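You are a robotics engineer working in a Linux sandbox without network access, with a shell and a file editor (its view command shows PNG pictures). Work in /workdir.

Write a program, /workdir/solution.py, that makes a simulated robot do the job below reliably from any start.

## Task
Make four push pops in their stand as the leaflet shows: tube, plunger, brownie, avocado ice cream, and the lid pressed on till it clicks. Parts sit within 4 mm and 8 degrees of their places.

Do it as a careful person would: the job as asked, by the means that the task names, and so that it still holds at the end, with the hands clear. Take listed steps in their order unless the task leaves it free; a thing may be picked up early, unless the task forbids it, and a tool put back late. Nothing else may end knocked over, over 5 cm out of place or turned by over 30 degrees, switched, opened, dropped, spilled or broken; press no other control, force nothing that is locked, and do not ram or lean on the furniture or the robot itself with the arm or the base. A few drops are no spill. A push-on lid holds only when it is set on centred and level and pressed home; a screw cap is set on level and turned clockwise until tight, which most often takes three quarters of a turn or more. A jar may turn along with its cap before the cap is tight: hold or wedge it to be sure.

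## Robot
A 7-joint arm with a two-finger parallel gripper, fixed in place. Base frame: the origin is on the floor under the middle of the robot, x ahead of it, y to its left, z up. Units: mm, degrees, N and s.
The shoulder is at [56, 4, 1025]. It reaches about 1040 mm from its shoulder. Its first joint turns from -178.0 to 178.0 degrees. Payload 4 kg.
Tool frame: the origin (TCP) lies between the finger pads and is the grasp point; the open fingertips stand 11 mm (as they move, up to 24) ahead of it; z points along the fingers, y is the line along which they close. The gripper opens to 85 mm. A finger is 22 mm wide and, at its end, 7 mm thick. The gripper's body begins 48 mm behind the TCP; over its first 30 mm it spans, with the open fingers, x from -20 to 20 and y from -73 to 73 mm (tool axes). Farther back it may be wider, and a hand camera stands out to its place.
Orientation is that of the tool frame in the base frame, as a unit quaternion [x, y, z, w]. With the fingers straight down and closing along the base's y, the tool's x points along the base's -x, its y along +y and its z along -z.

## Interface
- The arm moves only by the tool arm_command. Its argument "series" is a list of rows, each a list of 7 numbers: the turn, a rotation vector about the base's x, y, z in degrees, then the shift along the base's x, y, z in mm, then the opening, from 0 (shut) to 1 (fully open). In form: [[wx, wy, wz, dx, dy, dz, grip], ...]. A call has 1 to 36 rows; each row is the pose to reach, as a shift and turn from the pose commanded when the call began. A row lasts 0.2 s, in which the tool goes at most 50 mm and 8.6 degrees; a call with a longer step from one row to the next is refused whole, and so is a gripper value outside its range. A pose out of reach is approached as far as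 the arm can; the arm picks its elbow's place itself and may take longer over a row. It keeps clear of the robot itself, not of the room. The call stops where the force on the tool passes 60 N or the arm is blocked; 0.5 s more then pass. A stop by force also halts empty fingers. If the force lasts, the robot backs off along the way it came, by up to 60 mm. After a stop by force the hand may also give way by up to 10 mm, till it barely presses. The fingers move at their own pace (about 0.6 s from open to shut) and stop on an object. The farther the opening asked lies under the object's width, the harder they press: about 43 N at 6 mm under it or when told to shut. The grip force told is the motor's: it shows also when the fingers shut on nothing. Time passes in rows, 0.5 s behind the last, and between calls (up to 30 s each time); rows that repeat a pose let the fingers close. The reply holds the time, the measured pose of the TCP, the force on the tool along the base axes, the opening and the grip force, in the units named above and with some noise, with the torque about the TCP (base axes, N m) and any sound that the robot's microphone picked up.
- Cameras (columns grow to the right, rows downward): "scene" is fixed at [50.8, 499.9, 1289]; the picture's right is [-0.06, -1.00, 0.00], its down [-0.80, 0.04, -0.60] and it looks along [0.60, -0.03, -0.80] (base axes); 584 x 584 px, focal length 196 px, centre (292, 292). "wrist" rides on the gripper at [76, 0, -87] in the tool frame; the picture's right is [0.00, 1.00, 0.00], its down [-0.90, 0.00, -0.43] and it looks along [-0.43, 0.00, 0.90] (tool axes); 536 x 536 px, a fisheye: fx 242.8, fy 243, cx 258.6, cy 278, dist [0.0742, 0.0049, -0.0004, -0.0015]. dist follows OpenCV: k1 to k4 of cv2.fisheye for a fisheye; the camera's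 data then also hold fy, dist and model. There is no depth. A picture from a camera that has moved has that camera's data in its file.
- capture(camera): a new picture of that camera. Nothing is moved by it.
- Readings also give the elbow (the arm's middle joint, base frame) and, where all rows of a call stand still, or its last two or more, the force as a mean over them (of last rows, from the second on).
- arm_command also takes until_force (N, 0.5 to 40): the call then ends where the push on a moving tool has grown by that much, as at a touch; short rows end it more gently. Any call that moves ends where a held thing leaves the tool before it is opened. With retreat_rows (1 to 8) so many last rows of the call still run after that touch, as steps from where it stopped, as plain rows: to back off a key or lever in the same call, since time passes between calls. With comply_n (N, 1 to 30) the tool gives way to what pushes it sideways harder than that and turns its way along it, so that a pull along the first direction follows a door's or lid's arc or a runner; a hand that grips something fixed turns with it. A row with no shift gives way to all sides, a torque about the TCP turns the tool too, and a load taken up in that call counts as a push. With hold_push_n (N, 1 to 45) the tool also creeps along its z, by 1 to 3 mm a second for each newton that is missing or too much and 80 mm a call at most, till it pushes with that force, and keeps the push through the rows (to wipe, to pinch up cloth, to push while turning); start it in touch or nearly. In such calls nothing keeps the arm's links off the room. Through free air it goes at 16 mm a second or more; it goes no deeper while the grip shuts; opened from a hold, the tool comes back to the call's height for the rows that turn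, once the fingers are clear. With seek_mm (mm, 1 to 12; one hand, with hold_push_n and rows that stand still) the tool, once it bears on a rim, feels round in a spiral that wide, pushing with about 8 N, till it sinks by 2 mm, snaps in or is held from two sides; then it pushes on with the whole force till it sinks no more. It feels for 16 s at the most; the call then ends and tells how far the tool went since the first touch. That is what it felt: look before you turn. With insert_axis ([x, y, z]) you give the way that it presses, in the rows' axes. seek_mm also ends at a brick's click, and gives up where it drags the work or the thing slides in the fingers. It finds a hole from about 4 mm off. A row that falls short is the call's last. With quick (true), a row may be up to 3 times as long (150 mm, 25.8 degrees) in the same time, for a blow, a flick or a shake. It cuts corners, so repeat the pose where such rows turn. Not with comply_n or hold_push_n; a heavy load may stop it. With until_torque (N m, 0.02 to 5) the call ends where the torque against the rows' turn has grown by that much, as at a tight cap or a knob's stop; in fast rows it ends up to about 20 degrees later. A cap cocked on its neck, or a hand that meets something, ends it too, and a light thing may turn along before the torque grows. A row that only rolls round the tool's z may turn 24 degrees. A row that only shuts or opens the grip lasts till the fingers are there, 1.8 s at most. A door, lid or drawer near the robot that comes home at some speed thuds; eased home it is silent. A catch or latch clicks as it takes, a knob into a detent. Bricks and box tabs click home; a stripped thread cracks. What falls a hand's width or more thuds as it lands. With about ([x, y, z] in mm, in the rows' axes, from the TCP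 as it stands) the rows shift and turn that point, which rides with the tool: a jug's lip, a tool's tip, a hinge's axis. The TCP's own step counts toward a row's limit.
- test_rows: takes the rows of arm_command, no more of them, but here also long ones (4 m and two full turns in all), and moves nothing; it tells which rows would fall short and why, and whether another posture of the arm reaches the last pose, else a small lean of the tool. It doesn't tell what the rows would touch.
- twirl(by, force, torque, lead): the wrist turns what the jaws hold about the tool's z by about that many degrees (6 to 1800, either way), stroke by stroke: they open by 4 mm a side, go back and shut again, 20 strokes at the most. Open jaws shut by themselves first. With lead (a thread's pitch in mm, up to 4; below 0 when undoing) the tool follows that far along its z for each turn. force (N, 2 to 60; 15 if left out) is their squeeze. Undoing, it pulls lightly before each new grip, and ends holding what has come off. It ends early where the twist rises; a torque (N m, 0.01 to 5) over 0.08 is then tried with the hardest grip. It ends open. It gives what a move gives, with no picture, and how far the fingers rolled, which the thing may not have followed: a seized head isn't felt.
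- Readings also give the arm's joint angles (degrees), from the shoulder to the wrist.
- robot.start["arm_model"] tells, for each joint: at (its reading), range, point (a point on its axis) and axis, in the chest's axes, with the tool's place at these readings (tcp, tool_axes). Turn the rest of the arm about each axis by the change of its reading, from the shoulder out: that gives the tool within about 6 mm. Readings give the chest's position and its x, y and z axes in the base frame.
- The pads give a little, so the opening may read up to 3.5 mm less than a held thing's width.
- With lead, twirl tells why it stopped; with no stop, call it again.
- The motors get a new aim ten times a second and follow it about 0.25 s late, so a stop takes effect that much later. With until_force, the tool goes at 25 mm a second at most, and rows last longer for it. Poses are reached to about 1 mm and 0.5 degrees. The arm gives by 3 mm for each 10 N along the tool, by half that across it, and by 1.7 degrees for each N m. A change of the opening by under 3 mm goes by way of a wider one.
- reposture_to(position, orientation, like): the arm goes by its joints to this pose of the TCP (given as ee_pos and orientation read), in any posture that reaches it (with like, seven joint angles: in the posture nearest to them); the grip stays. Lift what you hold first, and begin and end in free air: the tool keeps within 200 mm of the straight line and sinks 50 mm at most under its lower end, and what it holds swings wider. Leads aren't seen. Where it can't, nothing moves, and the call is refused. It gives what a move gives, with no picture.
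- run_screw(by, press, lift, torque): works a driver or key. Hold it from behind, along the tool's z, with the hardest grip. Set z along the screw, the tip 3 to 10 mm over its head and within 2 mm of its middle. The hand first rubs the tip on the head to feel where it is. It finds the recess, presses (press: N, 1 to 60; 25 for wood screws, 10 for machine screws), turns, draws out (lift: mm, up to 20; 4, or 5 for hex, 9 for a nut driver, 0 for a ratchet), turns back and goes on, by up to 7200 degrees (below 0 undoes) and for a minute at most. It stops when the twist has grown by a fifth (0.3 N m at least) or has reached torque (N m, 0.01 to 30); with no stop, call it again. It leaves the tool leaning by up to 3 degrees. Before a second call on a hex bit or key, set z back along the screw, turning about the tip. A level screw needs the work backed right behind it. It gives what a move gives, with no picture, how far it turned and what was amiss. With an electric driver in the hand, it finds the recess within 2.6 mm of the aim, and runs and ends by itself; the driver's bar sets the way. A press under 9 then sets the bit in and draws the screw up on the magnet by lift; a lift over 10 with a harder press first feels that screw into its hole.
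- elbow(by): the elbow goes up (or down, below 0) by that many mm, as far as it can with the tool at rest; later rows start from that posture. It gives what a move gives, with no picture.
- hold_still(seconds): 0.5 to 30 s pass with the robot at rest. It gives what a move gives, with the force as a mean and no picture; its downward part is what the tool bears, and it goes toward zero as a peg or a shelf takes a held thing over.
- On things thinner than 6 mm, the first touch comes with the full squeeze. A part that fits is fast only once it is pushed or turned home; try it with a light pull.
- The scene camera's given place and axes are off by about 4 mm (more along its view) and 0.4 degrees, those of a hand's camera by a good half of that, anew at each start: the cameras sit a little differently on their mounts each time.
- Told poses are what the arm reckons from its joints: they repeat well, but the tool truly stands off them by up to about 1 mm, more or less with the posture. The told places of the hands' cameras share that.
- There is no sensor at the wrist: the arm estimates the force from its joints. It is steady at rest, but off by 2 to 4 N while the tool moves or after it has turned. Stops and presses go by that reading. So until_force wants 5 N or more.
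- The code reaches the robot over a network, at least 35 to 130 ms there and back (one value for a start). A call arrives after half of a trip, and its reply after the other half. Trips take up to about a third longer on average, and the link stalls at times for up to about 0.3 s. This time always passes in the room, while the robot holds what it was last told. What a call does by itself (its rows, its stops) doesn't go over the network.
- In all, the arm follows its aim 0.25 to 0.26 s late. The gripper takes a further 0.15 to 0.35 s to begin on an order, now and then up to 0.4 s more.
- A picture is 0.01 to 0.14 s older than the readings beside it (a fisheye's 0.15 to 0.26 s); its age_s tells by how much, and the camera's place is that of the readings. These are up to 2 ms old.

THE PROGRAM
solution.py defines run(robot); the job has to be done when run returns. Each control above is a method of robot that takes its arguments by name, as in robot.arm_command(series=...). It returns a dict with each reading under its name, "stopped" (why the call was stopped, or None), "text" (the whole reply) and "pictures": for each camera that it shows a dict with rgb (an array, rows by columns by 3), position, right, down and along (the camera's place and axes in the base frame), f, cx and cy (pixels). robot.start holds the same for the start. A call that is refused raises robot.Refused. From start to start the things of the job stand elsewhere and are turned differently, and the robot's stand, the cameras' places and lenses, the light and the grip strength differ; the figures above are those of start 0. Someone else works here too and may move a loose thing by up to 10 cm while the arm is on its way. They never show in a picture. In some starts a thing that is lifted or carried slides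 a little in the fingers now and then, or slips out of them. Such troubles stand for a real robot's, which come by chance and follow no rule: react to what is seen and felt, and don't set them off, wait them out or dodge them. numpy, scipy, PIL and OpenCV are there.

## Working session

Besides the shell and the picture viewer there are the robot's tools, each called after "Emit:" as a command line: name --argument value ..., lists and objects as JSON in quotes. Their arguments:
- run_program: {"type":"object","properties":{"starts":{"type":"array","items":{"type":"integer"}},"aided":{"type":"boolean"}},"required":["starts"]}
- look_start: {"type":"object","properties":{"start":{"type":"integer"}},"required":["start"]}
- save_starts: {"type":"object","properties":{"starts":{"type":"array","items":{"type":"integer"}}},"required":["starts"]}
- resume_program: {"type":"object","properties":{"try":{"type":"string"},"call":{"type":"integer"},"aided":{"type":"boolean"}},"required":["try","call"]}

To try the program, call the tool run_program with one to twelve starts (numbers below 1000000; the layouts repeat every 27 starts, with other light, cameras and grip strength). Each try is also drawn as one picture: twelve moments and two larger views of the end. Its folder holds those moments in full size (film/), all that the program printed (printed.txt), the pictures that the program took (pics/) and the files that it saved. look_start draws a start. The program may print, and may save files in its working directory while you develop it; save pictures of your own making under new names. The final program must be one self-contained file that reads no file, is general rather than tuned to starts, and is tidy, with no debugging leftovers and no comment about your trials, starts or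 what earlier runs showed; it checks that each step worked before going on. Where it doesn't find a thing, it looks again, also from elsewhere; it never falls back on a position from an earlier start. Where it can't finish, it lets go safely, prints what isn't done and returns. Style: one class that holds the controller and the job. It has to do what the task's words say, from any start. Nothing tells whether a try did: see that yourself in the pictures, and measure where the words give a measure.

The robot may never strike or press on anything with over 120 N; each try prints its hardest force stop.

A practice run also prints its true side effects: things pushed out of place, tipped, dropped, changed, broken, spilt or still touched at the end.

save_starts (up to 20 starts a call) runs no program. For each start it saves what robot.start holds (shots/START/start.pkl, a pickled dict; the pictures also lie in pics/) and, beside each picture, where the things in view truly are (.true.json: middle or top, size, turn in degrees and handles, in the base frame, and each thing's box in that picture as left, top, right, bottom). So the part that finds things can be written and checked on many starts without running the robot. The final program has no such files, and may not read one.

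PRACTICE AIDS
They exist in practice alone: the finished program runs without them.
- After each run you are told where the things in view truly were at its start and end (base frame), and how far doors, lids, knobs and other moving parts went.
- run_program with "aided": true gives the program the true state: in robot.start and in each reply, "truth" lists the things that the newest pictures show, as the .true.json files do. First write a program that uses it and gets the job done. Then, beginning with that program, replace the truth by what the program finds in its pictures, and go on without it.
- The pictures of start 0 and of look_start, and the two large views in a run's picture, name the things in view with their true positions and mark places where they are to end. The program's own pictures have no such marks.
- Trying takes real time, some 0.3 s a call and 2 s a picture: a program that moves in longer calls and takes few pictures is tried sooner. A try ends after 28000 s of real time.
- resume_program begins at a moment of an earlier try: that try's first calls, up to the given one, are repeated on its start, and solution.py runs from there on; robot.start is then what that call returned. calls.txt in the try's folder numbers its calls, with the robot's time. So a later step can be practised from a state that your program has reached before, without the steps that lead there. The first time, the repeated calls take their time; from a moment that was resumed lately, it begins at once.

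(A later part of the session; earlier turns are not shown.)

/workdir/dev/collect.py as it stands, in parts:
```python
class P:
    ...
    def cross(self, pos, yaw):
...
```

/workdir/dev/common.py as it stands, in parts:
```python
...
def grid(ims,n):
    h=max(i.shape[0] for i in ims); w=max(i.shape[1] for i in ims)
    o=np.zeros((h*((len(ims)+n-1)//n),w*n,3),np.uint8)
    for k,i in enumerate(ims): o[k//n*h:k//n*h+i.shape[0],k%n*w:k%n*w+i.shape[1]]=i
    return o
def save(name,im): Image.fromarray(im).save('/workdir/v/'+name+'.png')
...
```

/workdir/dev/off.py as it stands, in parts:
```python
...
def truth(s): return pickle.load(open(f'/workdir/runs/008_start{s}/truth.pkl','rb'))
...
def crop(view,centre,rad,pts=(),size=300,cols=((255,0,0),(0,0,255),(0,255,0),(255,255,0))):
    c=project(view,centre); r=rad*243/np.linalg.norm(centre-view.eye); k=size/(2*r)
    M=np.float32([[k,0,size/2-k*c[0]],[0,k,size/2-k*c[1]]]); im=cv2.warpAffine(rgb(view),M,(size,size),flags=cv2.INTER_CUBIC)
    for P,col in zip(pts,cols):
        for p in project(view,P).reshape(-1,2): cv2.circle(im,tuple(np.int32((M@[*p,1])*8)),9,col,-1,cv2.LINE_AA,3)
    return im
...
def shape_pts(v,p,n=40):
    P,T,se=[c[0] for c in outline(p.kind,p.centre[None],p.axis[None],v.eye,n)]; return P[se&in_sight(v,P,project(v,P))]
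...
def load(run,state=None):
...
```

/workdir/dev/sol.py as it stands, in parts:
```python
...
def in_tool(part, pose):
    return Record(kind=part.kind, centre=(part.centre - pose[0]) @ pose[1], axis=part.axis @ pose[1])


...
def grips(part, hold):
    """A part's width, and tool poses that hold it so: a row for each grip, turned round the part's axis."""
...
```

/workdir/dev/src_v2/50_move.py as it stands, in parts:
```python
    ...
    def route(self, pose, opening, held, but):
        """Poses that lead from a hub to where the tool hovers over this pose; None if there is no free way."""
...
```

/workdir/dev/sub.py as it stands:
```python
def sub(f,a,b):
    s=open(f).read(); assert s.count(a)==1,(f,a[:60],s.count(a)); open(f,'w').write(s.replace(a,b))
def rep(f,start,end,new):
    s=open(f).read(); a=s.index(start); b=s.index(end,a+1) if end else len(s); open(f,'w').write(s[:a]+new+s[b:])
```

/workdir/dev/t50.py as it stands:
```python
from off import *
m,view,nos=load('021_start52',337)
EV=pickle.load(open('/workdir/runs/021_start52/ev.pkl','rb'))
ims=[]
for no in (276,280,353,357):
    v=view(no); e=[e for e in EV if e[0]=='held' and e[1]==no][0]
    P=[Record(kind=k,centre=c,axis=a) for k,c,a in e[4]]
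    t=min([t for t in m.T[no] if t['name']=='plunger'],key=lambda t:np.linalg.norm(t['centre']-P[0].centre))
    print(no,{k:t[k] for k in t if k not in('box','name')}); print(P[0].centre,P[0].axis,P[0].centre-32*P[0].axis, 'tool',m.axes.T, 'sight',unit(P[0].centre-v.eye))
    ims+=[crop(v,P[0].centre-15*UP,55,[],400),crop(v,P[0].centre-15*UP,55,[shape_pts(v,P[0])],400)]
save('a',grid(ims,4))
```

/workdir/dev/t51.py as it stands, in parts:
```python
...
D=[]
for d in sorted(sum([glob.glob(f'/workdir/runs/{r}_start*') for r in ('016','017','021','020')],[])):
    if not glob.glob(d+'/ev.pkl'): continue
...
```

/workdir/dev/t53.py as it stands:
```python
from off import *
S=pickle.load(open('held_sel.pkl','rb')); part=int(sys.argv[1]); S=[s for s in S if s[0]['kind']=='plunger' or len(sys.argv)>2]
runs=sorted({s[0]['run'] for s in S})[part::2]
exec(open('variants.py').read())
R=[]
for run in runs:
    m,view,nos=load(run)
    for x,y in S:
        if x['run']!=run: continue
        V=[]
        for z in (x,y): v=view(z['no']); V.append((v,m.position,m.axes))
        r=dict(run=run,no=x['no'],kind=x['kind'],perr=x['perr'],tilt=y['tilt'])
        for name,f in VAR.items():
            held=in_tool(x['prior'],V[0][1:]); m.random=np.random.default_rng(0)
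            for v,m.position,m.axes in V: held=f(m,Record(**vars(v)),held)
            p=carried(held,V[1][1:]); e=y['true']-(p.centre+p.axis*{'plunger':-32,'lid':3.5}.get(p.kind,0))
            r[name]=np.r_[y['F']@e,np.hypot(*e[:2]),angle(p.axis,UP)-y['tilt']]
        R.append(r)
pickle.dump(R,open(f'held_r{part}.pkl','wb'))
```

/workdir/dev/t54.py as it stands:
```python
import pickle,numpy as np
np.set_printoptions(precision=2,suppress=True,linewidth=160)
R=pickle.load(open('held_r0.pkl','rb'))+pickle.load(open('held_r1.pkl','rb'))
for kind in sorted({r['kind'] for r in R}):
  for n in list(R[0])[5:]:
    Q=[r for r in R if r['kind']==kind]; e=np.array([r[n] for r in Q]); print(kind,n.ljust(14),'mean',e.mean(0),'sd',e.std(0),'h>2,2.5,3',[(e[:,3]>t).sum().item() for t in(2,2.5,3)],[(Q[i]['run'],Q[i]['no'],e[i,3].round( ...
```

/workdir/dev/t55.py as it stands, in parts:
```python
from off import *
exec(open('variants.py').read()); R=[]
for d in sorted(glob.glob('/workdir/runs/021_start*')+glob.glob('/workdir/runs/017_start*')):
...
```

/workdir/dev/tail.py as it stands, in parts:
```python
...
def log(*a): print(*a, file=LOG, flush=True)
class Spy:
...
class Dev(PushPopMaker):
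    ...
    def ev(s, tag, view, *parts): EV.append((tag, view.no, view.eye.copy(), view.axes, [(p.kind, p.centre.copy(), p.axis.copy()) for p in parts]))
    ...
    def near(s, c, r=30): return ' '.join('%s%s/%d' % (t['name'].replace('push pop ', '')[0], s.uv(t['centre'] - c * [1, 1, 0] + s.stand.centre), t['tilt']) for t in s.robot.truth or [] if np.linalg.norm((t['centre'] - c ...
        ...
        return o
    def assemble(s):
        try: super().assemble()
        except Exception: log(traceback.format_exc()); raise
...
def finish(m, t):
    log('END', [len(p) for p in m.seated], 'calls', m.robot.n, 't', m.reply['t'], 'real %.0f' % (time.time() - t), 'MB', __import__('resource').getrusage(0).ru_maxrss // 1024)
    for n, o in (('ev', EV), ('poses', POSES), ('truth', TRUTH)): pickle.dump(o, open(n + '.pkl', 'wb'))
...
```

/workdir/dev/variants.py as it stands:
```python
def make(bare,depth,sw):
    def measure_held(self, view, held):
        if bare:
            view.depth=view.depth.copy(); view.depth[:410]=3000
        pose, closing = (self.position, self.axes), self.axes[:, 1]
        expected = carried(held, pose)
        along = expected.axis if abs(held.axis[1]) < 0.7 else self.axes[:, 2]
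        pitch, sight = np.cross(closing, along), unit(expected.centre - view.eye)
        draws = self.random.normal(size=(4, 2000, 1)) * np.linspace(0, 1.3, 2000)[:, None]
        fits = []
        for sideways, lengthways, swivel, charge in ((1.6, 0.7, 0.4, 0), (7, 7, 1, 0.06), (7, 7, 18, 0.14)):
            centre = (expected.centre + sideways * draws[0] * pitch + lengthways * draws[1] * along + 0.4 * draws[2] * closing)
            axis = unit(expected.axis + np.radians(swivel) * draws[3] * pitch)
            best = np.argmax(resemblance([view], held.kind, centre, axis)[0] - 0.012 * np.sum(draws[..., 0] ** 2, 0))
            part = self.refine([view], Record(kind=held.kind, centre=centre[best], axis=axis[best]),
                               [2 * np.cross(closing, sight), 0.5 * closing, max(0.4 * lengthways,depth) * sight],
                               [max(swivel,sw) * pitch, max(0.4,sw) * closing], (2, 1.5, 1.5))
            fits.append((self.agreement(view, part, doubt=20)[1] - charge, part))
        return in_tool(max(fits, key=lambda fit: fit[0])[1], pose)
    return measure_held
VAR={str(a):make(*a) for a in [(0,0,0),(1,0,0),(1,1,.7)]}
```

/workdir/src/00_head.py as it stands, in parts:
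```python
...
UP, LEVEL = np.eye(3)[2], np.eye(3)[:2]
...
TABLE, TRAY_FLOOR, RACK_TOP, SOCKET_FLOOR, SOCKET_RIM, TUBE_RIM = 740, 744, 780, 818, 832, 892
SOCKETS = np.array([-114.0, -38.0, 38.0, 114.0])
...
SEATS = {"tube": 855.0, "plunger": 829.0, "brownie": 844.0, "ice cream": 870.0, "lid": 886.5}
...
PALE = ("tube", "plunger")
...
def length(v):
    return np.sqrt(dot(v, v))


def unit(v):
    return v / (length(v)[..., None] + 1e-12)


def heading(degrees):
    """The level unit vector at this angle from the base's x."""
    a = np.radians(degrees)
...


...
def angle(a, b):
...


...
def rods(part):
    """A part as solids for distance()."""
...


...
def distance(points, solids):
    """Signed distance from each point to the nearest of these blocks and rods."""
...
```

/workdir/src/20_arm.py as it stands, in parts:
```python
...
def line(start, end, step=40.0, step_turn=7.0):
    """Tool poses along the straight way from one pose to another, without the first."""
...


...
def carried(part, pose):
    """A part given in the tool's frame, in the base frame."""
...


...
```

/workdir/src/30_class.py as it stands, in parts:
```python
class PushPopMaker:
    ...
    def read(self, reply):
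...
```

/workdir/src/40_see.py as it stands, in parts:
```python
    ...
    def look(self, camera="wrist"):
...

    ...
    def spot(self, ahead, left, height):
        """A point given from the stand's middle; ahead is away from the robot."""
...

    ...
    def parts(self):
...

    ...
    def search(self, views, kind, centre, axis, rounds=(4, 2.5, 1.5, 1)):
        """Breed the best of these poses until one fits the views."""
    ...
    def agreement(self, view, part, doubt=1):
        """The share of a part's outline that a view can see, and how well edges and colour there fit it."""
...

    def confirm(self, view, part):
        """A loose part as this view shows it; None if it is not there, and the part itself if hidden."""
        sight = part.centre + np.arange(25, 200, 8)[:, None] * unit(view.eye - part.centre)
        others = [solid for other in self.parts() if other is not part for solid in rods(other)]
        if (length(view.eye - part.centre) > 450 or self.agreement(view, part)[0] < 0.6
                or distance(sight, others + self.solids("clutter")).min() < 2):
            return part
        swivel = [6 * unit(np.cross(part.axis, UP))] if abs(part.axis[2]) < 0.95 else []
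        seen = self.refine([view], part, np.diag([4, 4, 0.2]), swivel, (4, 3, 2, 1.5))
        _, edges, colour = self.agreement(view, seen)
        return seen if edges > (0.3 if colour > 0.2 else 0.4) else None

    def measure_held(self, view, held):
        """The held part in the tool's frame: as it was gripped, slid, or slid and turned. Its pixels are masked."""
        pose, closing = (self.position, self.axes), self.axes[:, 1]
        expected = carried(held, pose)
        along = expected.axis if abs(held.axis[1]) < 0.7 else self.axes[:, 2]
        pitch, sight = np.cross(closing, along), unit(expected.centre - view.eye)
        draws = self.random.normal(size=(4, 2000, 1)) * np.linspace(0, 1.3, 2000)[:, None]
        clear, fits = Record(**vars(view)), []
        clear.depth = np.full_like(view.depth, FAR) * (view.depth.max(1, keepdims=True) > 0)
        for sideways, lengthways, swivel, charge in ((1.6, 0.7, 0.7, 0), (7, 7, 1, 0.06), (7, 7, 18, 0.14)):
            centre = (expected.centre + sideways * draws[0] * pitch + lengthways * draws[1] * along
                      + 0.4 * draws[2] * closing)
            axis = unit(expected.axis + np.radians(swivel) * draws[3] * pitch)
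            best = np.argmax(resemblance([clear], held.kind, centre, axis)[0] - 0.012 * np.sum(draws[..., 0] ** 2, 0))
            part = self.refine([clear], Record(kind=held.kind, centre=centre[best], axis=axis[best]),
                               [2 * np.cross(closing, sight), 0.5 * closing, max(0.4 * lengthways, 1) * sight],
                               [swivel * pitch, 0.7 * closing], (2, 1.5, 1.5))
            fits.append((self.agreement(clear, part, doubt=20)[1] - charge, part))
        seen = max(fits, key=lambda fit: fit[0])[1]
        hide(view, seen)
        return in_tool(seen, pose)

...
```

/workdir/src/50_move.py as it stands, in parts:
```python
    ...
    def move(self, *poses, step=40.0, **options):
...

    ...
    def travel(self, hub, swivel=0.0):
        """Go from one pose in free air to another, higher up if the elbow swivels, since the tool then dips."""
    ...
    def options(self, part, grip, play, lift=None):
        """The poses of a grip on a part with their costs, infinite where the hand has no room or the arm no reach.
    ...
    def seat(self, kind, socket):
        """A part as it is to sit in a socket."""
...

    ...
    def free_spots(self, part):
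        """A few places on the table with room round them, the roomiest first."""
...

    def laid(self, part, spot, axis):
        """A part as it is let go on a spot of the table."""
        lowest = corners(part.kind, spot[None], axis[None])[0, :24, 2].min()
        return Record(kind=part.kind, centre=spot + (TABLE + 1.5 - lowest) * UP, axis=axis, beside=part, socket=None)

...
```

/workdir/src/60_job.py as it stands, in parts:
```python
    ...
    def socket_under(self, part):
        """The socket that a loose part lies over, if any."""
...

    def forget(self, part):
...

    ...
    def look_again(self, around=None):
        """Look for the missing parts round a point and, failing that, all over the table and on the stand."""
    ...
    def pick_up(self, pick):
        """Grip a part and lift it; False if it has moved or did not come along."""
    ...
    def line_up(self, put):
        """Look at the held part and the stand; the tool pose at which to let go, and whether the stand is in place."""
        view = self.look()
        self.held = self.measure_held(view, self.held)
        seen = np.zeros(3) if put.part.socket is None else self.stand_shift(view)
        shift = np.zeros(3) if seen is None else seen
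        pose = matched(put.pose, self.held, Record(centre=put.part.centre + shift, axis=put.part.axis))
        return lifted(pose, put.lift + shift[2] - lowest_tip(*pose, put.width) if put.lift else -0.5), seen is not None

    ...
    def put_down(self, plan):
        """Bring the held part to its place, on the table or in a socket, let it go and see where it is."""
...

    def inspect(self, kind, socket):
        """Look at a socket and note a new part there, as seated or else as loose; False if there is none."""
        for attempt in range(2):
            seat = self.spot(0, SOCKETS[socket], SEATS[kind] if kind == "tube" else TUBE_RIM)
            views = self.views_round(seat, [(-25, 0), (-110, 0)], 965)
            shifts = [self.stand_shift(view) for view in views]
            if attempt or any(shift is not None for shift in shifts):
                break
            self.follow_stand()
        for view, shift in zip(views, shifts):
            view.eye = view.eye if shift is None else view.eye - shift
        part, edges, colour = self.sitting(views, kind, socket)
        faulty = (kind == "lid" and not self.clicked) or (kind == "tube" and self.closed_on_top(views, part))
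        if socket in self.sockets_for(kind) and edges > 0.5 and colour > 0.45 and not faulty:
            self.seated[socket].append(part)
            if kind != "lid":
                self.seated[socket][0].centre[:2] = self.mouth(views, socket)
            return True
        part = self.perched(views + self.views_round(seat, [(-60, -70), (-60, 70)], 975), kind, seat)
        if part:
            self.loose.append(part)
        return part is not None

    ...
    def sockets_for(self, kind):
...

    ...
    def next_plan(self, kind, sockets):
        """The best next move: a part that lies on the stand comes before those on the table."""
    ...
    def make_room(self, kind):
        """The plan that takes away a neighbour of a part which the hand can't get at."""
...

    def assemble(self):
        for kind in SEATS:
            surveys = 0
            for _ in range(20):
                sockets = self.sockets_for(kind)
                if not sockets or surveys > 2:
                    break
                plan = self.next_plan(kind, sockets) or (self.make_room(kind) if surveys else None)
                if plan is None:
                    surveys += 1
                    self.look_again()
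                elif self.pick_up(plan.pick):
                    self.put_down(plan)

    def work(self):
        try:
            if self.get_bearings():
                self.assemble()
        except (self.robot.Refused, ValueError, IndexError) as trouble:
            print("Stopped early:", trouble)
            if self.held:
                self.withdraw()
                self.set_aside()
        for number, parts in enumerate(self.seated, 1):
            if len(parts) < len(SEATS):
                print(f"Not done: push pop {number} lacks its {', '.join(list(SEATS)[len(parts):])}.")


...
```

```bash
cd /workdir; grep -B14 "seat #314" runs/024_start52/log.txt | cut -c1-170; echo; grep -B5 -A6 "held #329" runs/024_start41/log.txt | cut -c1-150;  echo; grep -B2 -A3 "#140 arm" runs/024_start44/log.txt | sed 's/the force on the tool.*far al//' | cut -c1-150; cd dev; sed -i "s/021_start52',337/024_start52',314/; s/021_start52/024_start52/; s/for no in (276,280,353,357)/for no in [e[1] for e in EV if e[0]=='held' and e[1]<314][-2:]/" t50.py; OMP_NUM_THREADS=1 python t50.py
```

```text
PLAN #274 plunger [136.7 -14.  761.7] -> 1 cost 3.0 lean -55.0 w 43+14 tilt 20 0s
  grip #286 w 42.4 [0.3 0.  0.6]
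  pick #287 True corr [-0.2 -0.1 -0.1] w 42.4
  carry #288 low 20 top 15 dj 1.0 j3 17.2 0.2s
  held #290  [-0.4  0.2  1.4] lean -0.7 [0.78, 0.65, 0.89] z 971.9 p[  0.5  -1.4 941. ]/1 t[ -1.5   0.5 855. ]/0
    shift #290 [-1.2  0.8 -0.1]
  held #294  [-0.7 -0.1  1.1] lean -0.2 [0.79, 0.62, 0.86] z 917.0 p[ -0.5  -0.6 886. ]/2 t[ -0.5  -0.6 855. ]/0
    shift #294 [-1.6  1.1 -0.3]
  centre [ 1.5 -0.7  4.3] 1 [-0.1  0.1  0.1]
  centre [-0.3 -0.3  0. ] 2 [0.  0.1 0.4]
  lower #298 True [-1.3  1.2  0.2] [-0.3, 0.6, -0.4]
    shift #305 [ 0.4 -0.1  0.3]
    shift #308 [ 0.3 -0.2  0.5]
  sit #308 plunger [3.6 4.9] e 0.23 c 0.96
  seat #314 plunger 1 STUCK [  1.   -0.7 888.9] tilt 15 sc 0.65 p[ -6.3   4.1 858. ]/16 t[ -0.2  -0.8 855. ]/0

  seat #313 plunger 2 ok t[ -0.6   1.4 855. ]/0 p[ -0.4   2.4 797. ]/0
PLAN #313 plunger [-161.2  174.5  761.4] -> [140.  170.  763.1] cost 2.0 lean -159.4 w 9+14 tilt 27 8s
  grip #325 w 10.1 [-0.4  0.   0.3]
  pick #326 True corr [ 0.3 -0.7 -0. ] w 10.1
  carry #327 low 29 top 109 dj 0.0 j3 -8.6 0.1s
  held #329 SLID [ 3.6 -0.1  1.1] lean 69.4 [0.73, 0.59, 0.83] z 834.4 p[ -3.3   2.3 822. ]/74
  held #333  [ 0.5  0.1 -0.4] lean 180.0 [0.73, 0.58, 0.79] z 783.3 p[ -3.7   2.1 771. ]/74
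  centre [ 0.5 -0.   4.6] 2 [0.2 0.1 0.1]
  lower #336 True [-0.2 -0.4  2.5] [-2.3, 0.5, 5.6]
STOCK #352 4 missing [0, 0, 0, 0, 0] min score 0.65
    found plunger [140.9 171.7 761.6] tilt 73 sc 0.65 p[  9.  -27.8 752. ]/74
PLAN #352 plunger [140.9 171.7 761.6] -> 3 cost 1.2 lean -20.0 w 43+14 tilt 53 1s

    shift #136 [ 0.1 -0.  -0.2]
  centre [-0.  -0.2  4.2] 3 [-0.1 -0.2  0.4]
  #140 arm_command ["stopped in row 6: ong as the tool got"] z 889.8 F [0.1, -1.6, 2.6] w 49.9
  lower #140 True [ 0.2 -0.3  0.7] [0.1, -1.6, 2.6]
    shift #147 [ 0.3 -0.1  0.2]
    shift #150 [ 0.1 -0.1  0.2]
290 {'centre': [469.0, 113.0, 941.0], 'size': [43.0, 43.0, 72.0], 'yaw': 53.0, 'tilt': 1, 'foot_top_z': [905.0, 978.0]}
[469.   114.3  971.89] [ 0.01 -0.    1.  ] [468.54 114.44 939.9 ] tool [[-0.46  0.35 -0.82]
 [ 0.61  0.8   0.  ]
 [ 0.65 -0.5  -0.58]] sight [ 0.79 -0.61 -0.05]
294 {'centre': [467.0, 115.0, 886.0], 'size': [43.0, 43.0, 72.0], 'yaw': 53.0, 'tilt': 2, 'foot_top_z': [850.0, 923.0]}
[467.61 115.5  916.99] [ 0. -0.  1.] [467.5  115.57 884.99] tool [[-0.44  0.35 -0.83]
 [ 0.61  0.79  0.01]
 [ 0.66 -0.5  -0.56]] sight [ 0.79 -0.61 -0.04]
```

View /workdir/v/a.png

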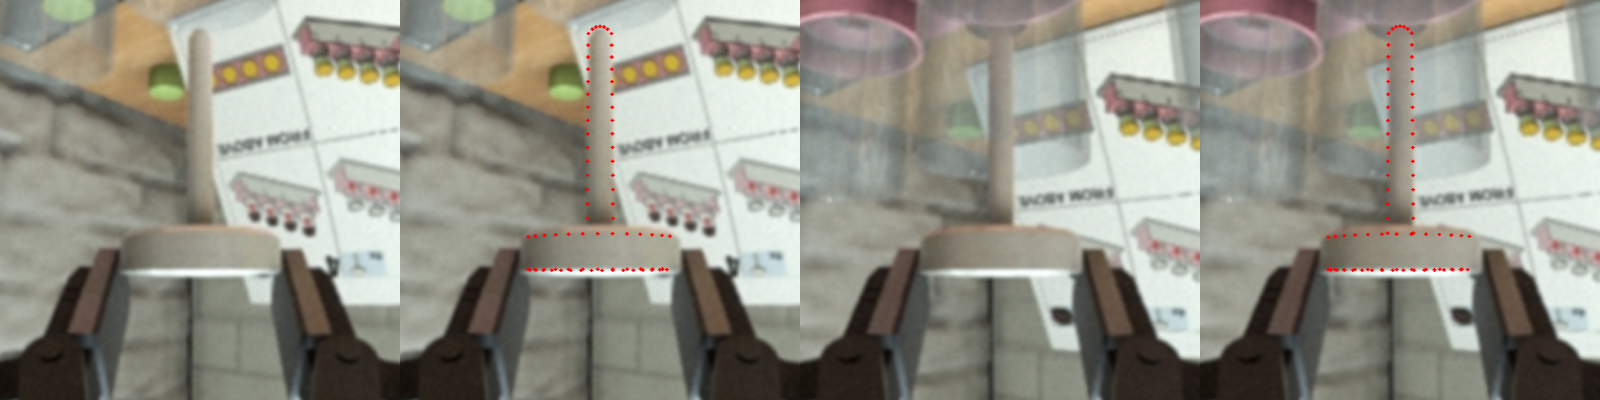

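```bash
cd /workdir/dev; export OMP_NUM_THREADS=1; sed -i "s/('016','017','021','020')/('016','017','021','024')/" t51.py; python t51.py 2>/dev/null | head -3; cat > t59.py <<'E'
from off import *
import re
D=pickle.load(open('held.pkl','rb')); R=[]
for run in sorted({x['run'] for x in D}):
    d='/workdir/runs/'+run; L=open(d+'/log.txt').read(); T=pickle.load(open(d+'/truth.pkl','rb')); PO=pickle.load(open(d+'/poses.pkl','rb'))
    sts=sorted(int(f[-8:-4]) for f in glob.glob(d+'/state*'))
    for x in D:
        if x['run']!=run or x['first'] or not x['up'] or x['kind']=='tube' or x['h']>3: continue
        g=re.search(r'shift #%d \[(.*)\]'%x['no'],L)
        if not g: continue
        sh=np.array(g[1].split(),float); S=pickle.load(open(d+'/state%04d.pkl'%max(s for s in sts if s<x['no']),'rb'))
        bel=min((p[0].centre for p in S['seated'] if p),key=lambda c:np.linalg.norm(c-x['est'].centre))
        ts=[np.array(t['centre']) for t in T[x['no']] if 'tube' in t['name'] and np.linalg.norm(t['centre']-bel)<6]
        if not ts: continue
        need=(ts[0]-bel)-x['F'].T@x['err']; ax=PO[x['no']][1]; y=unit(ax[:,1]*[1,1,0]); f=np.cross(UP,y); f*=np.sign(f@-ax[:,0])
        lean=np.degrees(np.arctan2(ax[:,2]@f,-ax[2,2]))
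        R.append([lean,need@f,need@y,sh@f,sh@y,(ts[0]-bel)@f,(ts[0]-bel)@y,x['kind']=='plunger',run[:3]=='024'])
R=np.array(R)
for lo,hi in ((-90,-25),(-25,-8),(-8,8),(8,25),(25,42),(42,90)):
    Q=R[(R[:,0]>lo)&(R[:,0]<=hi)]; print('lean',lo,hi,len(Q),'pl',int(Q[:,7].sum()))
    for i,n in ((1,'along'),(2,'across')):
        a,s=Q[:,i],Q[:,i+2]; print('   ',n,'need %.2f±%.2f shift %.2f±%.2f corr %.2f'%(a.mean(),a.std(),s.mean(),s.std(),np.corrcoef(a,s)[0,1]),'rms k=0,.5,1',np.array([np.sqrt(np.mean((a-k*s)**2)) for k in (0,.5,1)]))
E
python t59.py
```

```text
tube 161 med [-0.16  0.24 -0.25] sd [0.73 0.51 0.57] h>2.5: 0 h>3.5 0
plunger 155 med [-0.27  0.06 -0.28] sd [1.14 0.7  0.65] h>2.5: 8 h>3.5 2
    016_start1 414 [ 2.7 -1.5 -0.4] h 3.1 tilt 1
lean -90 -25 29 pl 22
    along need 0.32±0.76 shift 0.08±0.35 corr 0.06 rms k=0,.5,1 [0.82 0.82 0.85]
    across need 0.33±0.69 shift 0.18±0.46 corr 0.66 rms k=0,.5,1 [0.76 0.61 0.54]
lean -25 -8 28 pl 9
    along need 0.11±0.63 shift -0.19±0.26 corr 0.52 rms k=0,.5,1 [0.64 0.61 0.62]
    across need 0.18±0.88 shift 0.30±0.29 corr 0.44 rms k=0,.5,1 [0.9  0.83 0.81]
lean -8 8 179 pl 18
    along need -0.05±0.60 shift -0.18±0.30 corr 0.39 rms k=0,.5,1 [0.6  0.56 0.57]
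    across need 0.27±0.53 shift 0.27±0.25 corr 0.26 rms k=0,.5,1 [0.6  0.53 0.53]
lean 8 25 145 pl 77
    along need 0.18±0.79 shift -0.11±0.34 corr 0.12 rms k=0,.5,1 [0.81 0.82 0.87]
    across need 0.37±0.65 shift 0.19±0.42 corr 0.45 rms k=0,.5,1 [0.75 0.65 0.62]
lean 25 42 19 pl 16
    along need -0.08±1.03 shift -0.04±0.29 corr 0.23 rms k=0,.5,1 [1.03 1.01 1.  ]
    across need 0.41±0.49 shift 0.27±0.32 corr 0.42 rms k=0,.5,1 [0.64 0.52 0.48]
lean 42 90 10 pl 10
    along need 0.01±0.94 shift -0.19±0.72 corr -0.14 rms k=0,.5,1 [0.94 1.06 1.28]
    across need 0.37±0.73 shift 0.41±0.57 corr 0.90 rms k=0,.5,1 [0.82 0.51 0.34]
```

```bash
cd /workdir/dev && python - <<'E'
from sub import *
f='../src/60_job.py'
sub(f,'''        shift = np.zeros(3) if seen is None else seen
''','''        sight = unit(put.part.centre - view.eye)
        shift = np.zeros(3) if seen is None else seen - (seen @ sight) * sight
''')
sub(f,'''    def inspect(self, kind, socket):''','''    def jammed(self, part):
        """Whether a part is a plunger whose stick has missed the hole in its tube's floor; no grip gets at it."""
        tubes = [rods(parts[0])[0] for parts in self.seated if len(parts) == 1]
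        return part.kind == "plunger" and distance(part.centre, tubes) < 1

    def pour_out(self, plunger):
        """Take out the tube in which a plunger is jammed, tip it low over the table, and put it back."""
        socket = self.socket_under(plunger)
        tube = self.seated[socket].pop()
        tube.score = plunger.score
        self.forget(plunger)
        self.loose.append(tube)
        tipped = [self.laid(tube, spot, axis, 20) for spot in self.free_spots(tube)
                  for axis in unit(heading(np.arange(0.0, 360, 45)) - 0.9 * UP)]
        plan = self.plan([tube], [self.options(pose, grips(pose, "rim"), 9) for pose in tipped])
        if plan and self.pick_up(plan.pick):
            pick, tip, hub = plan.pick, plan.put, plan.put.route[0]
            if self.move(*pick.route[::-1]) and self.travel(hub, tip.swivel):
                self.move((tip.pose[0] + 25 * UP, hub[1]), tip.pose, tip.route[-1], step=10)
            pick.part = self.seat("tube", socket)
            self.put_down(Record(pick=tip, put=pick))
            self.look_again(tip.part.centre)

    def inspect(self, kind, socket):''')
rep(f,'    def assemble(self):','    def work(self):','''    def assemble(self):
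        """Put in the first kind of part that is still lacking, until none is or the tries for each are used up."""
        moves, surveys = dict.fromkeys(SEATS, 0), dict.fromkeys(SEATS, 0)
        while due := [kind for kind in SEATS if self.sockets_for(kind) and moves[kind] < 24 and surveys[kind] < 3]:
            kind, jammed = due[0], list(filter(self.jammed, self.loose))
            moves[kind] += 1
            if jammed:
                self.pour_out(jammed[0])
                continue
            plan = self.next_plan(kind, self.sockets_for(kind)) or (self.make_room(kind) if surveys[kind] else None)
            if plan is None:
                surveys[kind] += 1
                self.look_again()
            elif self.pick_up(plan.pick):
                self.put_down(plan)

''')
f='../src/50_move.py'
sub(f,'''    def laid(self, part, spot, axis):
        """A part as it is let go on a spot of the table."""''','''    def laid(self, part, spot, axis, gap=1.5):
        """A part as it is brought to a spot of the table, with this gap under it."""''')
sub(f,'(TABLE + 1.5 - lowest)','(TABLE + gap - lowest)')
sub('tail.py','''    def assemble(s):''','''    def pour_out(s, p):
        t = time.time(); log('  NOTE pour #%d' % s.robot.n); super().pour_out(p); log('  NOTE poured #%d' % s.robot.n, '%.0fs' % (time.time() - t))
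    def assemble(s):''')
E
cat > exp7.py <<'E'

def run(robot):
    m = Dev(Spy(robot)); t = time.time()
    try:
        vars(m).update(pickle.load(open('/workdir/runs/024_start52/state0314.pkl', 'rb')))
        m.pour_out(next(filter(m.jammed, m.loose)))
    except Exception: log(traceback.format_exc()); print('CRASH')
    finish(m, t)
E
cd ..; ./build.sh dev/tail.py dev/exp7.py; sed -n '313,315p' runs/024_start52/calls.txt; cd dev; export OMP_NUM_THREADS=1; cat > t60.py <<'E'
from off import *
for run in sys.argv[1:]:
    sts=sorted(int(f[-8:-4]) for f in glob.glob(f'/workdir/runs/{run}/state*')); out=[]
    for st in sts:
        m,view,nos=load(run,st)
        if all(m.seated): break
    for socket in range(4):
        m,view,nos=load(run,st); t=time.time(); P=[]
        m.pick_up=lambda pick:False; pl=m.plan; m.plan=lambda a,b:P.append(pl(a,b))
        m.pour_out(Record(kind='plunger',centre=m.spot(0,SOCKETS[socket],889),score=.6)); p=P[0]
        out.append('NONE' if p is None else '%.1f/%.0f/%.0f/%d,%d %.0fs'%(p.cost,angle(p.pick.pose[1][:,2],-UP),angle(p.put.pose[1][:,2],-UP),p.pick.swivel,p.put.swivel,time.time()-t))
    print(run,out)
E
python t60.py 024_start52 024_start38 024_start41 024_start44 024_start46 021_start33 021_start50
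```

```text
313 418.3 s hold_still
314 418.4 s capture
315 427.6 s reposture_to
024_start52 ['3.1/60/72/0,0 6s', '6.8/55/78/0,-25 4s', '12.5/55/78/0,-25 4s', '2.7/65/67/0,0 4s']
024_start38 ['2.8/70/62/0,0 5s', '12.0/55/77/0,0 4s', '12.0/55/77/0,0 5s', '2.7/70/62/0,0 4s']
024_start41 ['2.7/65/67/0,0 4s', '4.7/55/77/0,0 4s', '4.7/55/77/0,0 4s', '2.7/70/62/0,0 4s']
024_start44 ['2.8/70/62/0,0 4s', '6.2/55/77/25,0 4s', '6.2/55/77/-25,0 4s', '2.7/70/62/0,0 4s']
024_start46 ['2.8/65/67/0,0 5s', '4.6/75/57/0,0 5s', '5.1/75/57/0,0 5s', '2.7/65/67/0,0 5s']
021_start33 ['2.7/70/62/25,0 5s', '4.9/80/52/0,0 5s', '5.0/80/52/0,0 5s', '2.7/70/62/-25,0 5s']
021_start50 ['2.7/70/62/0,0 5s', '4.8/55/77/0,0 5s', '4.8/55/77/0,0 5s', '2.7/70/62/0,0 5s']
```

```bash
cd /workdir/dev && python - <<'E'
from sub import *
sub('exp7.py','''        m.pour_out(''','''        mv = m.move
        def move(*P, **k):
            if k.get('step') != 10: return mv(*P, **k)
            mv(P[0], **k)
            for p in line(P[0], P[1], 10)[2:] + [P[2]]:
                mv(p, **k); m.look(); c = carried(m.held, m.aim); log('   tilt %.0f' % angle(c.axis, UP), m.near(c.centre, 120))
        m.move = move
        m.pour_out(''')
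E
cd ..; ./build.sh dev/tail.py dev/exp7.py; sed -n '/^def line/,/^$/p' src/20_arm.py
```

```text
def line(start, end, step=40.0, step_turn=7.0):
    """Tool poses along the straight way from one pose to another, without the first."""
    shift, rotation = end[0] - start[0], turn_between(start[1], end[1])
    count = int(max(length(shift) / step, length(rotation) / step_turn)) + 1
    return [(start[0] + share * shift, turn(share * rotation) @ start[1]) for share in np.arange(1, count + 1) / count]
```

Emit:
resume_program --try "runs/024_start52" --call 314 --aided true

```text
start 52: the program ran to its end; ended at 617 s after 114 calls; force stops 0; side effects: none; picture: runs/025_start52/film.png
truly, at the start (base frame, mm): push pop stand middle [467.0, 152.0, 786.0], turned -91.0 degrees; push pop tube middle [302.0, 371.0, 777.0], turned 160.0 degrees; plunger middle [293.0, 17.0, 753.0], turned -122.0 degrees; brownie round middle [257.0, -78.0, 751.0], turned -139.0 degrees; avocado ice cream round middle [317.0, -161.0, 759.0], turned -176.0 degrees; push pop tube middle [399.0, 367.0, 777.0], turned -102.0 degrees; plunger middle [363.0, 203.0, 780.0], turned -88.0 degrees; brownie round middle [306.0, -245.0, 751.0], turned 105.0 degrees; avocado ice cream round middle [549.0, -81.0, 759.0], turned 9.0 degrees; push pop tube middle [577.0, 307.0, 777.0], turned -80.0 degrees; plunger middle [574.0, 142.0, 753.0], turned 80.0 degrees; brownie round middle [586.0, 19.0, 751.0], turned 126.0 degrees; avocado ice cream round middle [735.0, -143.0, 755.0], turned 124.0 degrees; push pop tube middle [588.0, 379.0, 777.0], turned -97.0 degrees; plunger middle [240.0, 184.0, 747.0], turned 122.0 degrees; brownie round middle [465.0, -163.0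, 755.0], turned -17.0 degrees
truly, at the end (base frame, mm): push pop stand middle [467.0, 152.0, 786.0], turned -91.0 degrees; push pop tube middle [466.0, 38.0, 855.0], turned 160.0 degrees; plunger middle [293.0, 17.0, 753.0], turned -122.0 degrees; brownie round middle [257.0, -78.0, 751.0], turned -139.0 degrees; avocado ice cream round middle [317.0, -161.0, 759.0], turned -176.0 degrees; push pop tube middle [468.0, 190.0, 855.0], turned -102.0 degrees; plunger middle [468.0, 190.0, 797.0], turned -100.0 degrees; brownie round middle [306.0, -245.0, 751.0], turned 105.0 degrees; avocado ice cream round middle [549.0, -81.0, 759.0], turned 9.0 degrees; push pop tube middle [469.0, 266.0, 855.0], turned -83.0 degrees; plunger middle [461.0, 119.0, 858.0], turned 56.0 degrees; brownie round middle [586.0, 19.0, 751.0], turned 126.0 degrees; avocado ice cream round middle [735.0, -143.0, 755.0], turned 124.0 degrees; push pop tube middle [467.0, 114.0, 855.0], turned -97.0 degrees; plunger middle [469.0, 266.0, 797.0], turned 99.0 degrees; brownie round middle [465.0, -163.0, 755.0], turned -17.0 degrees
```

```bash
cd /workdir; cat $(ls -d runs/* | tail -1)/log.txt | grep -v "centre\|shift\|sit #" | cut -c1-160
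```

```text
  NOTE pour #0
  GONE #10 tube [ -0.4 -38.4 855. ] [0.97, 0.17, 1.09] z 890 s[ -0.2  37.6 786. ]/0 p[ -5.9   4.6 858. ]/16 t[  0.2  -0.4 855. ]/0
  grip #11 w 57.2 None
STOCK #28 4 missing [1, 1, 0, 0, 0] min score 0.34
    found tube [-235.4 -283.8  784.2] tilt 154 sc 0.34 
STOCK #66 12 missing [1, 1, 0, 0, 0] min score 0.61
  seat #78 tube 0 ABSENT t[ -0.5  -0.8 855. ]/0
  seat #90 tube 1 STUCK [ -0.5   0.6 849.9] tilt 178 sc 0.45 p[ -6.3   4.1 858. ]/16 t[ -0.2  -0.8 855. ]/0
  seat #102 plunger 0 ABSENT t[ -0.5  -0.8 855. ]/0
  seat #114 plunger 1 STUCK [  0.9  -0.3 888.6] tilt 10 sc 0.65 p[ -6.3   4.1 858. ]/16 t[ -0.2  -0.8 855. ]/0
  pick #114 FAILED corr [-0.8 -0.7  0. ] w 85.2
  NOTE poured #114 259s
END [1, 0, 2, 2] calls 114 t 617.1 real 259 MB 336
```

```bash
cd /workdir/dev && python - <<'E'
from sub import *
sub('../src/40_see.py','''        """A loose part as this view shows it; None if it is not there, and the part itself if hidden."""
''','''        """A loose part as this view shows it; None if it is not there, and the part itself if hidden or in a socket."""
''')
sub('../src/40_see.py','''        if (length(view.eye - part.centre) > 450 or self.agreement(view, part)[0] < 0.6
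''','''        socketed = any(length(part.centre - self.spot(0, left, SEATS["tube"])) < 3 for left in SOCKETS)
        if (socketed or length(view.eye - part.centre) > 450 or self.agreement(view, part)[0] < 0.6
''')
E
cd ..; ./build.sh dev/tail.py dev/exp7.py
```

```text
(no output)
```

Emit:
resume_program --try "runs/024_start52" --call 314 --aided true

```text
start 52: the program ran to its end; ended at 580 s after 120 calls; force stops 0; side effects: none; picture: runs/026_start52/film.png
truly, at the start (base frame, mm): push pop stand middle [467.0, 152.0, 786.0], turned -91.0 degrees; push pop tube middle [302.0, 371.0, 777.0], turned 160.0 degrees; plunger middle [293.0, 17.0, 753.0], turned -122.0 degrees; brownie round middle [257.0, -78.0, 751.0], turned -139.0 degrees; avocado ice cream round middle [317.0, -161.0, 759.0], turned -176.0 degrees; push pop tube middle [399.0, 367.0, 777.0], turned -102.0 degrees; plunger middle [363.0, 203.0, 780.0], turned -88.0 degrees; brownie round middle [306.0, -245.0, 751.0], turned 105.0 degrees; avocado ice cream round middle [549.0, -81.0, 759.0], turned 9.0 degrees; push pop tube middle [577.0, 307.0, 777.0], turned -80.0 degrees; plunger middle [574.0, 142.0, 753.0], turned 80.0 degrees; brownie round middle [586.0, 19.0, 751.0], turned 126.0 degrees; avocado ice cream round middle [735.0, -143.0, 755.0], turned 124.0 degrees; push pop tube middle [588.0, 379.0, 777.0], turned -97.0 degrees; plunger middle [240.0, 184.0, 747.0], turned 122.0 degrees; brownie round middle [465.0, -163.0, 755.0], turned -17.0 degrees
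truly, at the end (base frame, mm): push pop stand middle [467.0, 152.0, 786.0], turned -91.0 degrees; push pop tube middle [466.0, 38.0, 855.0], turned 160.0 degrees; plunger middle [293.0, 17.0, 753.0], turned -122.0 degrees; brownie round middle [257.0, -78.0, 751.0], turned -139.0 degrees; avocado ice cream round middle [317.0, -161.0, 759.0], turned -176.0 degrees; push pop tube middle [468.0, 190.0, 855.0], turned -102.0 degrees; plunger middle [468.0, 190.0, 797.0], turned -100.0 degrees; brownie round middle [306.0, -245.0, 751.0], turned 105.0 degrees; avocado ice cream round middle [549.0, -81.0, 759.0], turned 9.0 degrees; push pop tube middle [469.0, 266.0, 855.0], turned -83.0 degrees; plunger middle [587.0, 268.0, 776.0], turned 93.0 degrees; brownie round middle [586.0, 19.0, 751.0], turned 126.0 degrees; avocado ice cream round middle [735.0, -143.0, 755.0], turned 124.0 degrees; push pop tube middle [579.0, 172.0, 765.0], turned 176.0 degrees; plunger middle [469.0, 266.0, 797.0], turned 99.0 degrees; brownie round middle [465.0, -163.0, 755.0], turned -17.0 degrees
```

```bash
cd /workdir; cat $(ls -d runs/* | tail -1)/log.txt | grep -v "centre\|shift\|sit #" | cut -c1-160
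```

```text
  NOTE pour #0
  grip #12 w 49.6 [0.1 0.  0.2]
  pick #13 True corr [0. 0. 0.] w 49.6
   tilt 76 p[  8.7  -4.4 785. ]/72 t[  0.6  -0.4 787. ]/75
   tilt 83 p[  8.7  -3.3 787. ]/79 t[ -0.4  -0.3 790. ]/82
   tilt 90 p[  8.7  -3.7 789. ]/86 t[  0.6  -0.7 791. ]/89
   tilt 97 p[  7.7  -3.6 790. ]/93 t[ -0.4  -0.6 793. ]/96
   tilt 104 p[  1.2 -56.  781. ]/141 t[ -0.4   0.  795. ]/103
   tilt 111 p[  1.1 -54.8 781. ]/139 t[ -0.4  -0.8 798. ]/110
   tilt 118 p[  1.1 -53.  781. ]/138 t[ -0.4  -0.  800. ]/117
   tilt 125 p[  1.1 -51.7 781. ]/138 t[ -0.4  -0.7 802. ]/124
   tilt 132 p[  2.1 -49.9 781. ]/137 t[  0.6   0.  804. ]/131
   tilt 132 p[ -1.7 -74.  776. ]/180 t[ -0.4   0.  878. ]/131
  carry #51 HUB 0.3s
  held #53 SLID [-5.7 -0.9  6.2] lean 0.1 [0.81, 0.45, 1.51] z 930.6 s[ -5.3  29.2 786. ]/0 t[ -4.   -7.8 930. ]/1
  carry #54 low 7 top 21 dj 0.0 j3 -6.7 0.1s
  held #56  [ 0.6 -0.  -1. ] lean -0.6 [0.81, 0.38, 1.85] z 930.1 t[ -0.1  -8.1 929. ]/1
  bring #56 REPLANNED w 49.2
  held #60  [ 0.6 -0.  -0.8] lean 0.7 [0.81, 0.31, 1.86] z 873.9 t[ -0.6  -6.1 873. ]/1
  #63 arm_command ["stopped in row 3: the force on the tool changed by as much as was asked; the commanded pose now lies on the row's line, as far along as the 
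  held #66  [-1.5  0.1  1.3] lean 0.0 [0.81, 0.3, 1.82] z 873.9 t[  0.1  -8.5 872. ]/1
  #75 arm_command ["stopped in row 3: the force on the tool changed by as much as was asked; the commanded pose now lies on the row's line, as far along as the 
  held #78  [-0.1 -0.1  0.3] lean 0.0 [0.81, 0.3, 1.82] z 873.4 t[  0.3  -8.5 872. ]/1
  #87 arm_command ["stopped in row 3: the force on the tool changed by as much as was asked; the commanded pose now lies on the row's line, as far along as the 
  lower #87 FAILED [-0.7 -0.7 16.6] [-0.8, -0.6, 1.6]
STOCK #108 4 missing [0, 0, 0, 0, 0] min score 0.54
    found plunger [118.2 117.7 744.2] tilt 180 sc 0.70 p[  0.1  -1.4 776. ]/180
    found tube [111.7  20.8 765.9] tilt 91 sc 0.54 t[ -0.5  -0.6 765. ]/90
STOCK #120 4 missing [0, 0, 0, 0, 0] min score 1
  NOTE poured #120 303s
END [1, 0, 2, 2] calls 120 t 580.3 real 303 MB 217
```

```bash
cd /workdir/dev; export OMP_NUM_THREADS=1; cp ../runs/024_start52/state0314.pkl ../runs/026_start52/; cat > t61.py <<'E'
from off import *
exec(open('variants.py').read().replace('return in_tool(max','print([(round(float(f[0]),2),((f[1].centre-expected.centre)@self.axes).round(1).tolist()) for f in fits]); return in_tool(max'))
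m,view,nos=load('026_start52'); EV=pickle.load(open('/workdir/runs/026_start52/ev.pkl','rb')); ims=[]
for no in (53,56,60):
    v=view(no); e=[e for e in EV if e[0]=='held' and e[1]==no][0]; P=[Record(kind=k,centre=c,axis=a) for k,c,a in e[4]]
    if no==53: h=in_tool(P[1],(m.position,m.axes))
    for n,f in VAR.items(): print(no,n,end=' '); f(m,Record(**vars(v)),h)
    if no!=56: ims+=[crop(v,P[0].centre,65,[],380),crop(v,P[0].centre,65,[shape_pts(v,P[0]),shape_pts(v,carried(h,(m.position,m.axes)))],380)]
save('a',grid(ims,4))
E
python t61.py
```

```text
53 (0, 0, 0) [(0.31, [-0.6, 0.3, 0.6]), (0.24, [-0.4, 0.3, 0.3]), (0.17, [-0.5, -0.1, 3.1])]
53 (1, 0, 0) [(0.28, [-0.4, 0.0, 0.4]), (0.22, [-0.5, 0.0, 0.4]), (0.14, [-0.3, 0.3, 0.2])]
53 (1, 1, 0.7) [(0.28, [-0.4, 0.1, 0.4]), (0.22, [-0.3, 0.2, 0.2]), (0.14, [-0.3, 0.2, 0.2])]
56 (0, 0, 0) [(0.32, [-0.4, 0.5, 0.1]), (0.26, [-5.8, 0.0, 6.1]), (0.16, [2.3, 0.2, -0.8])]
56 (1, 0, 0) [(0.31, [-0.2, 0.4, -0.2]), (0.24, [-5.8, -0.2, 6.1]), (0.13, [-3.3, 0.1, -1.4])]
56 (1, 1, 0.7) [(0.31, [-0.2, 0.4, -0.1]), (0.18, [-1.8, 0.2, -3.5]), (0.16, [-6.5, -0.5, 1.9])]
60 (0, 0, 0) [(0.37, [-0.7, 0.5, 0.3]), (0.25, [-6.7, -0.1, 6.9]), (0.28, [2.8, 0.3, -0.5])]
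60 (1, 0, 0) [(0.35, [-0.2, 0.3, -0.2]), (0.31, [0.8, 0.2, -1.2]), (0.23, [1.0, 0.2, -1.4])]
60 (1, 1, 0.7) [(0.36, [0.9, 0.2, -1.2]), (0.25, [-6.0, -0.6, 6.0]), (0.22, [-0.1, 0.3, -0.5])]
```

View /workdir/v/a.png

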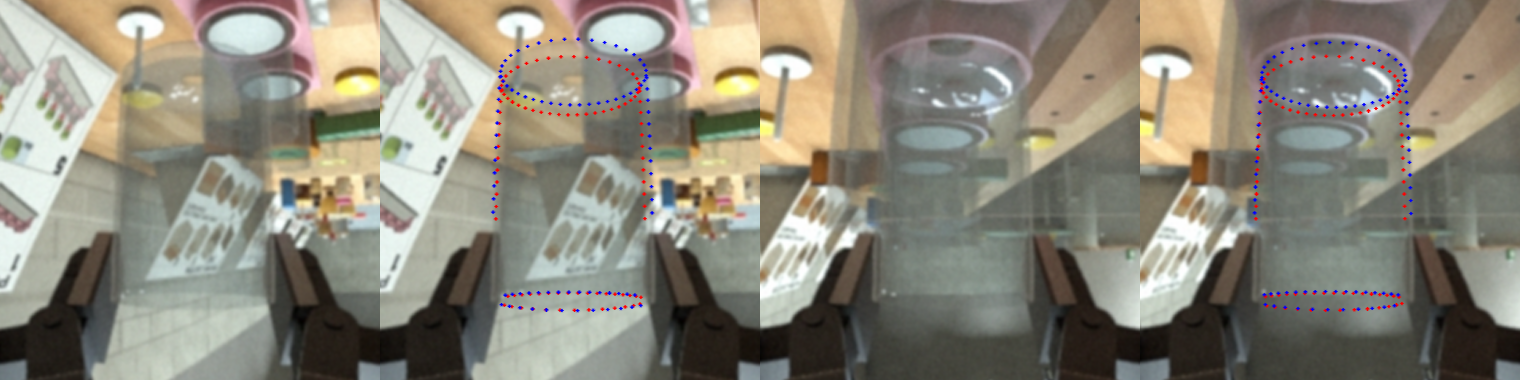

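```bash
cd /workdir/dev && python - <<'E'
from sub import *
sub('../src/40_see.py','''            fits.append((self.agreement(clear, part, doubt=20)[1] - charge, part))
''','''            support = self.agreement(clear, part, doubt=20)[1]
            fits.append((support - charge * (1 if support > 0.45 else 2.5), part))
''')
sub('../src/60_job.py','''        tipped = [self.laid(tube, spot, axis, 20) for spot in self.free_spots(tube)
                  for axis in unit(heading(np.arange(0.0, 360, 45)) - 0.9 * UP)]''','''        tipped = [self.laid(tube, spot, axis, 15) for spot in self.free_spots(tube)
                  for axis in unit(heading(np.arange(0.0, 360, 45)) - 0.45 * UP)]''')
rep('exp7.py','        mv = m.move','        m.pour_out(','')
sub('exp7.py','m.pour_out(next(filter(m.jammed, m.loose)))','''sf = m.sockets_for; m.sockets_for = lambda k: sf(k) if k in PALE else []
        m.assemble()''')
E
cat > variants.py <<'E'
VAR={'now':lambda m,v,h:m.measure_held(v,h)}
E
cd ..; ./build.sh dev/tail.py dev/exp7.py; cd dev; export OMP_NUM_THREADS=1; (python t53.py 0 a & python t53.py 1 a; wait) 2>&1 | tail; python t54.py
```

```text
brownie now            mean [ 0.07  0.   -0.38  0.76 -5.73] sd [ 0.47  0.45  0.63  0.41 32.33] h>2,2.5,3 [0, 0, 0] [('021_start53', 547, 2.0), ('020_start30', 695, 1.8)]
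ice cream now            mean [ 0.26  0.06 -0.35  0.81  0.29] sd [0.52 0.47 0.67 0.47 0.53] h>2,2.5,3 [1, 0, 0] [('021_start53', 613, 2.1), ('021_start51', 569, 1.8)]
plunger now            mean [-0.4   0.06 -0.31  0.87 -0.23] sd [0.65 0.61 0.58 0.52 0.91] h>2,2.5,3 [5, 2, 0] [('021_start50', 238, 2.6), ('016_start4', 247, 2.6)]
tube now            mean [ 0.15  0.13 -0.34  0.72 -0.05] sd [0.54 0.47 0.48 0.35 0.61] h>2,2.5,3 [0, 0, 0] [('016_start1', 155, 1.3), ('021_start51', 151, 1.3)]
```

Emit:
resume_program --try "runs/024_start52" --call 314 --aided true

```text
start 52: the program ran to its end; ended at 507 s after 52 calls; force stops 0; side effects: none; picture: runs/027_start52/film.png
truly, at the start (base frame, mm): push pop stand middle [467.0, 152.0, 786.0], turned -91.0 degrees; push pop tube middle [302.0, 371.0, 777.0], turned 160.0 degrees; plunger middle [293.0, 17.0, 753.0], turned -122.0 degrees; brownie round middle [257.0, -78.0, 751.0], turned -139.0 degrees; avocado ice cream round middle [317.0, -161.0, 759.0], turned -176.0 degrees; push pop tube middle [399.0, 367.0, 777.0], turned -102.0 degrees; plunger middle [363.0, 203.0, 780.0], turned -88.0 degrees; brownie round middle [306.0, -245.0, 751.0], turned 105.0 degrees; avocado ice cream round middle [549.0, -81.0, 759.0], turned 9.0 degrees; push pop tube middle [577.0, 307.0, 777.0], turned -80.0 degrees; plunger middle [574.0, 142.0, 753.0], turned 80.0 degrees; brownie round middle [586.0, 19.0, 751.0], turned 126.0 degrees; avocado ice cream round middle [735.0, -143.0, 755.0], turned 124.0 degrees; push pop tube middle [588.0, 379.0, 777.0], turned -97.0 degrees; plunger middle [240.0, 184.0, 747.0], turned 122.0 degrees; brownie round middle [465.0, -163.0, 755.0], turned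 -17.0 degrees
truly, at the end (base frame, mm): push pop stand middle [467.0, 152.0, 786.0], turned -91.0 degrees; push pop tube middle [466.0, 38.0, 855.0], turned 160.0 degrees; plunger middle [293.0, 17.0, 753.0], turned -122.0 degrees; brownie round middle [257.0, -78.0, 751.0], turned -139.0 degrees; avocado ice cream round middle [317.0, -161.0, 759.0], turned -176.0 degrees; push pop tube middle [468.0, 190.0, 855.0], turned -102.0 degrees; plunger middle [468.0, 190.0, 797.0], turned -100.0 degrees; brownie round middle [306.0, -245.0, 751.0], turned 105.0 degrees; avocado ice cream round middle [549.0, -81.0, 759.0], turned 9.0 degrees; push pop tube middle [469.0, 266.0, 855.0], turned -83.0 degrees; plunger middle [589.0, 154.0, 776.0], turned 107.0 degrees; brownie round middle [586.0, 19.0, 751.0], turned 126.0 degrees; avocado ice cream round middle [735.0, -143.0, 755.0], turned 124.0 degrees; push pop tube middle [586.0, 225.0, 777.0], turned 105.0 degrees; plunger middle [469.0, 266.0, 797.0], turned 99.0 degrees; brownie round middle [465.0, -163.0, 755.0], turned -17.0 degrees
CRASH
```

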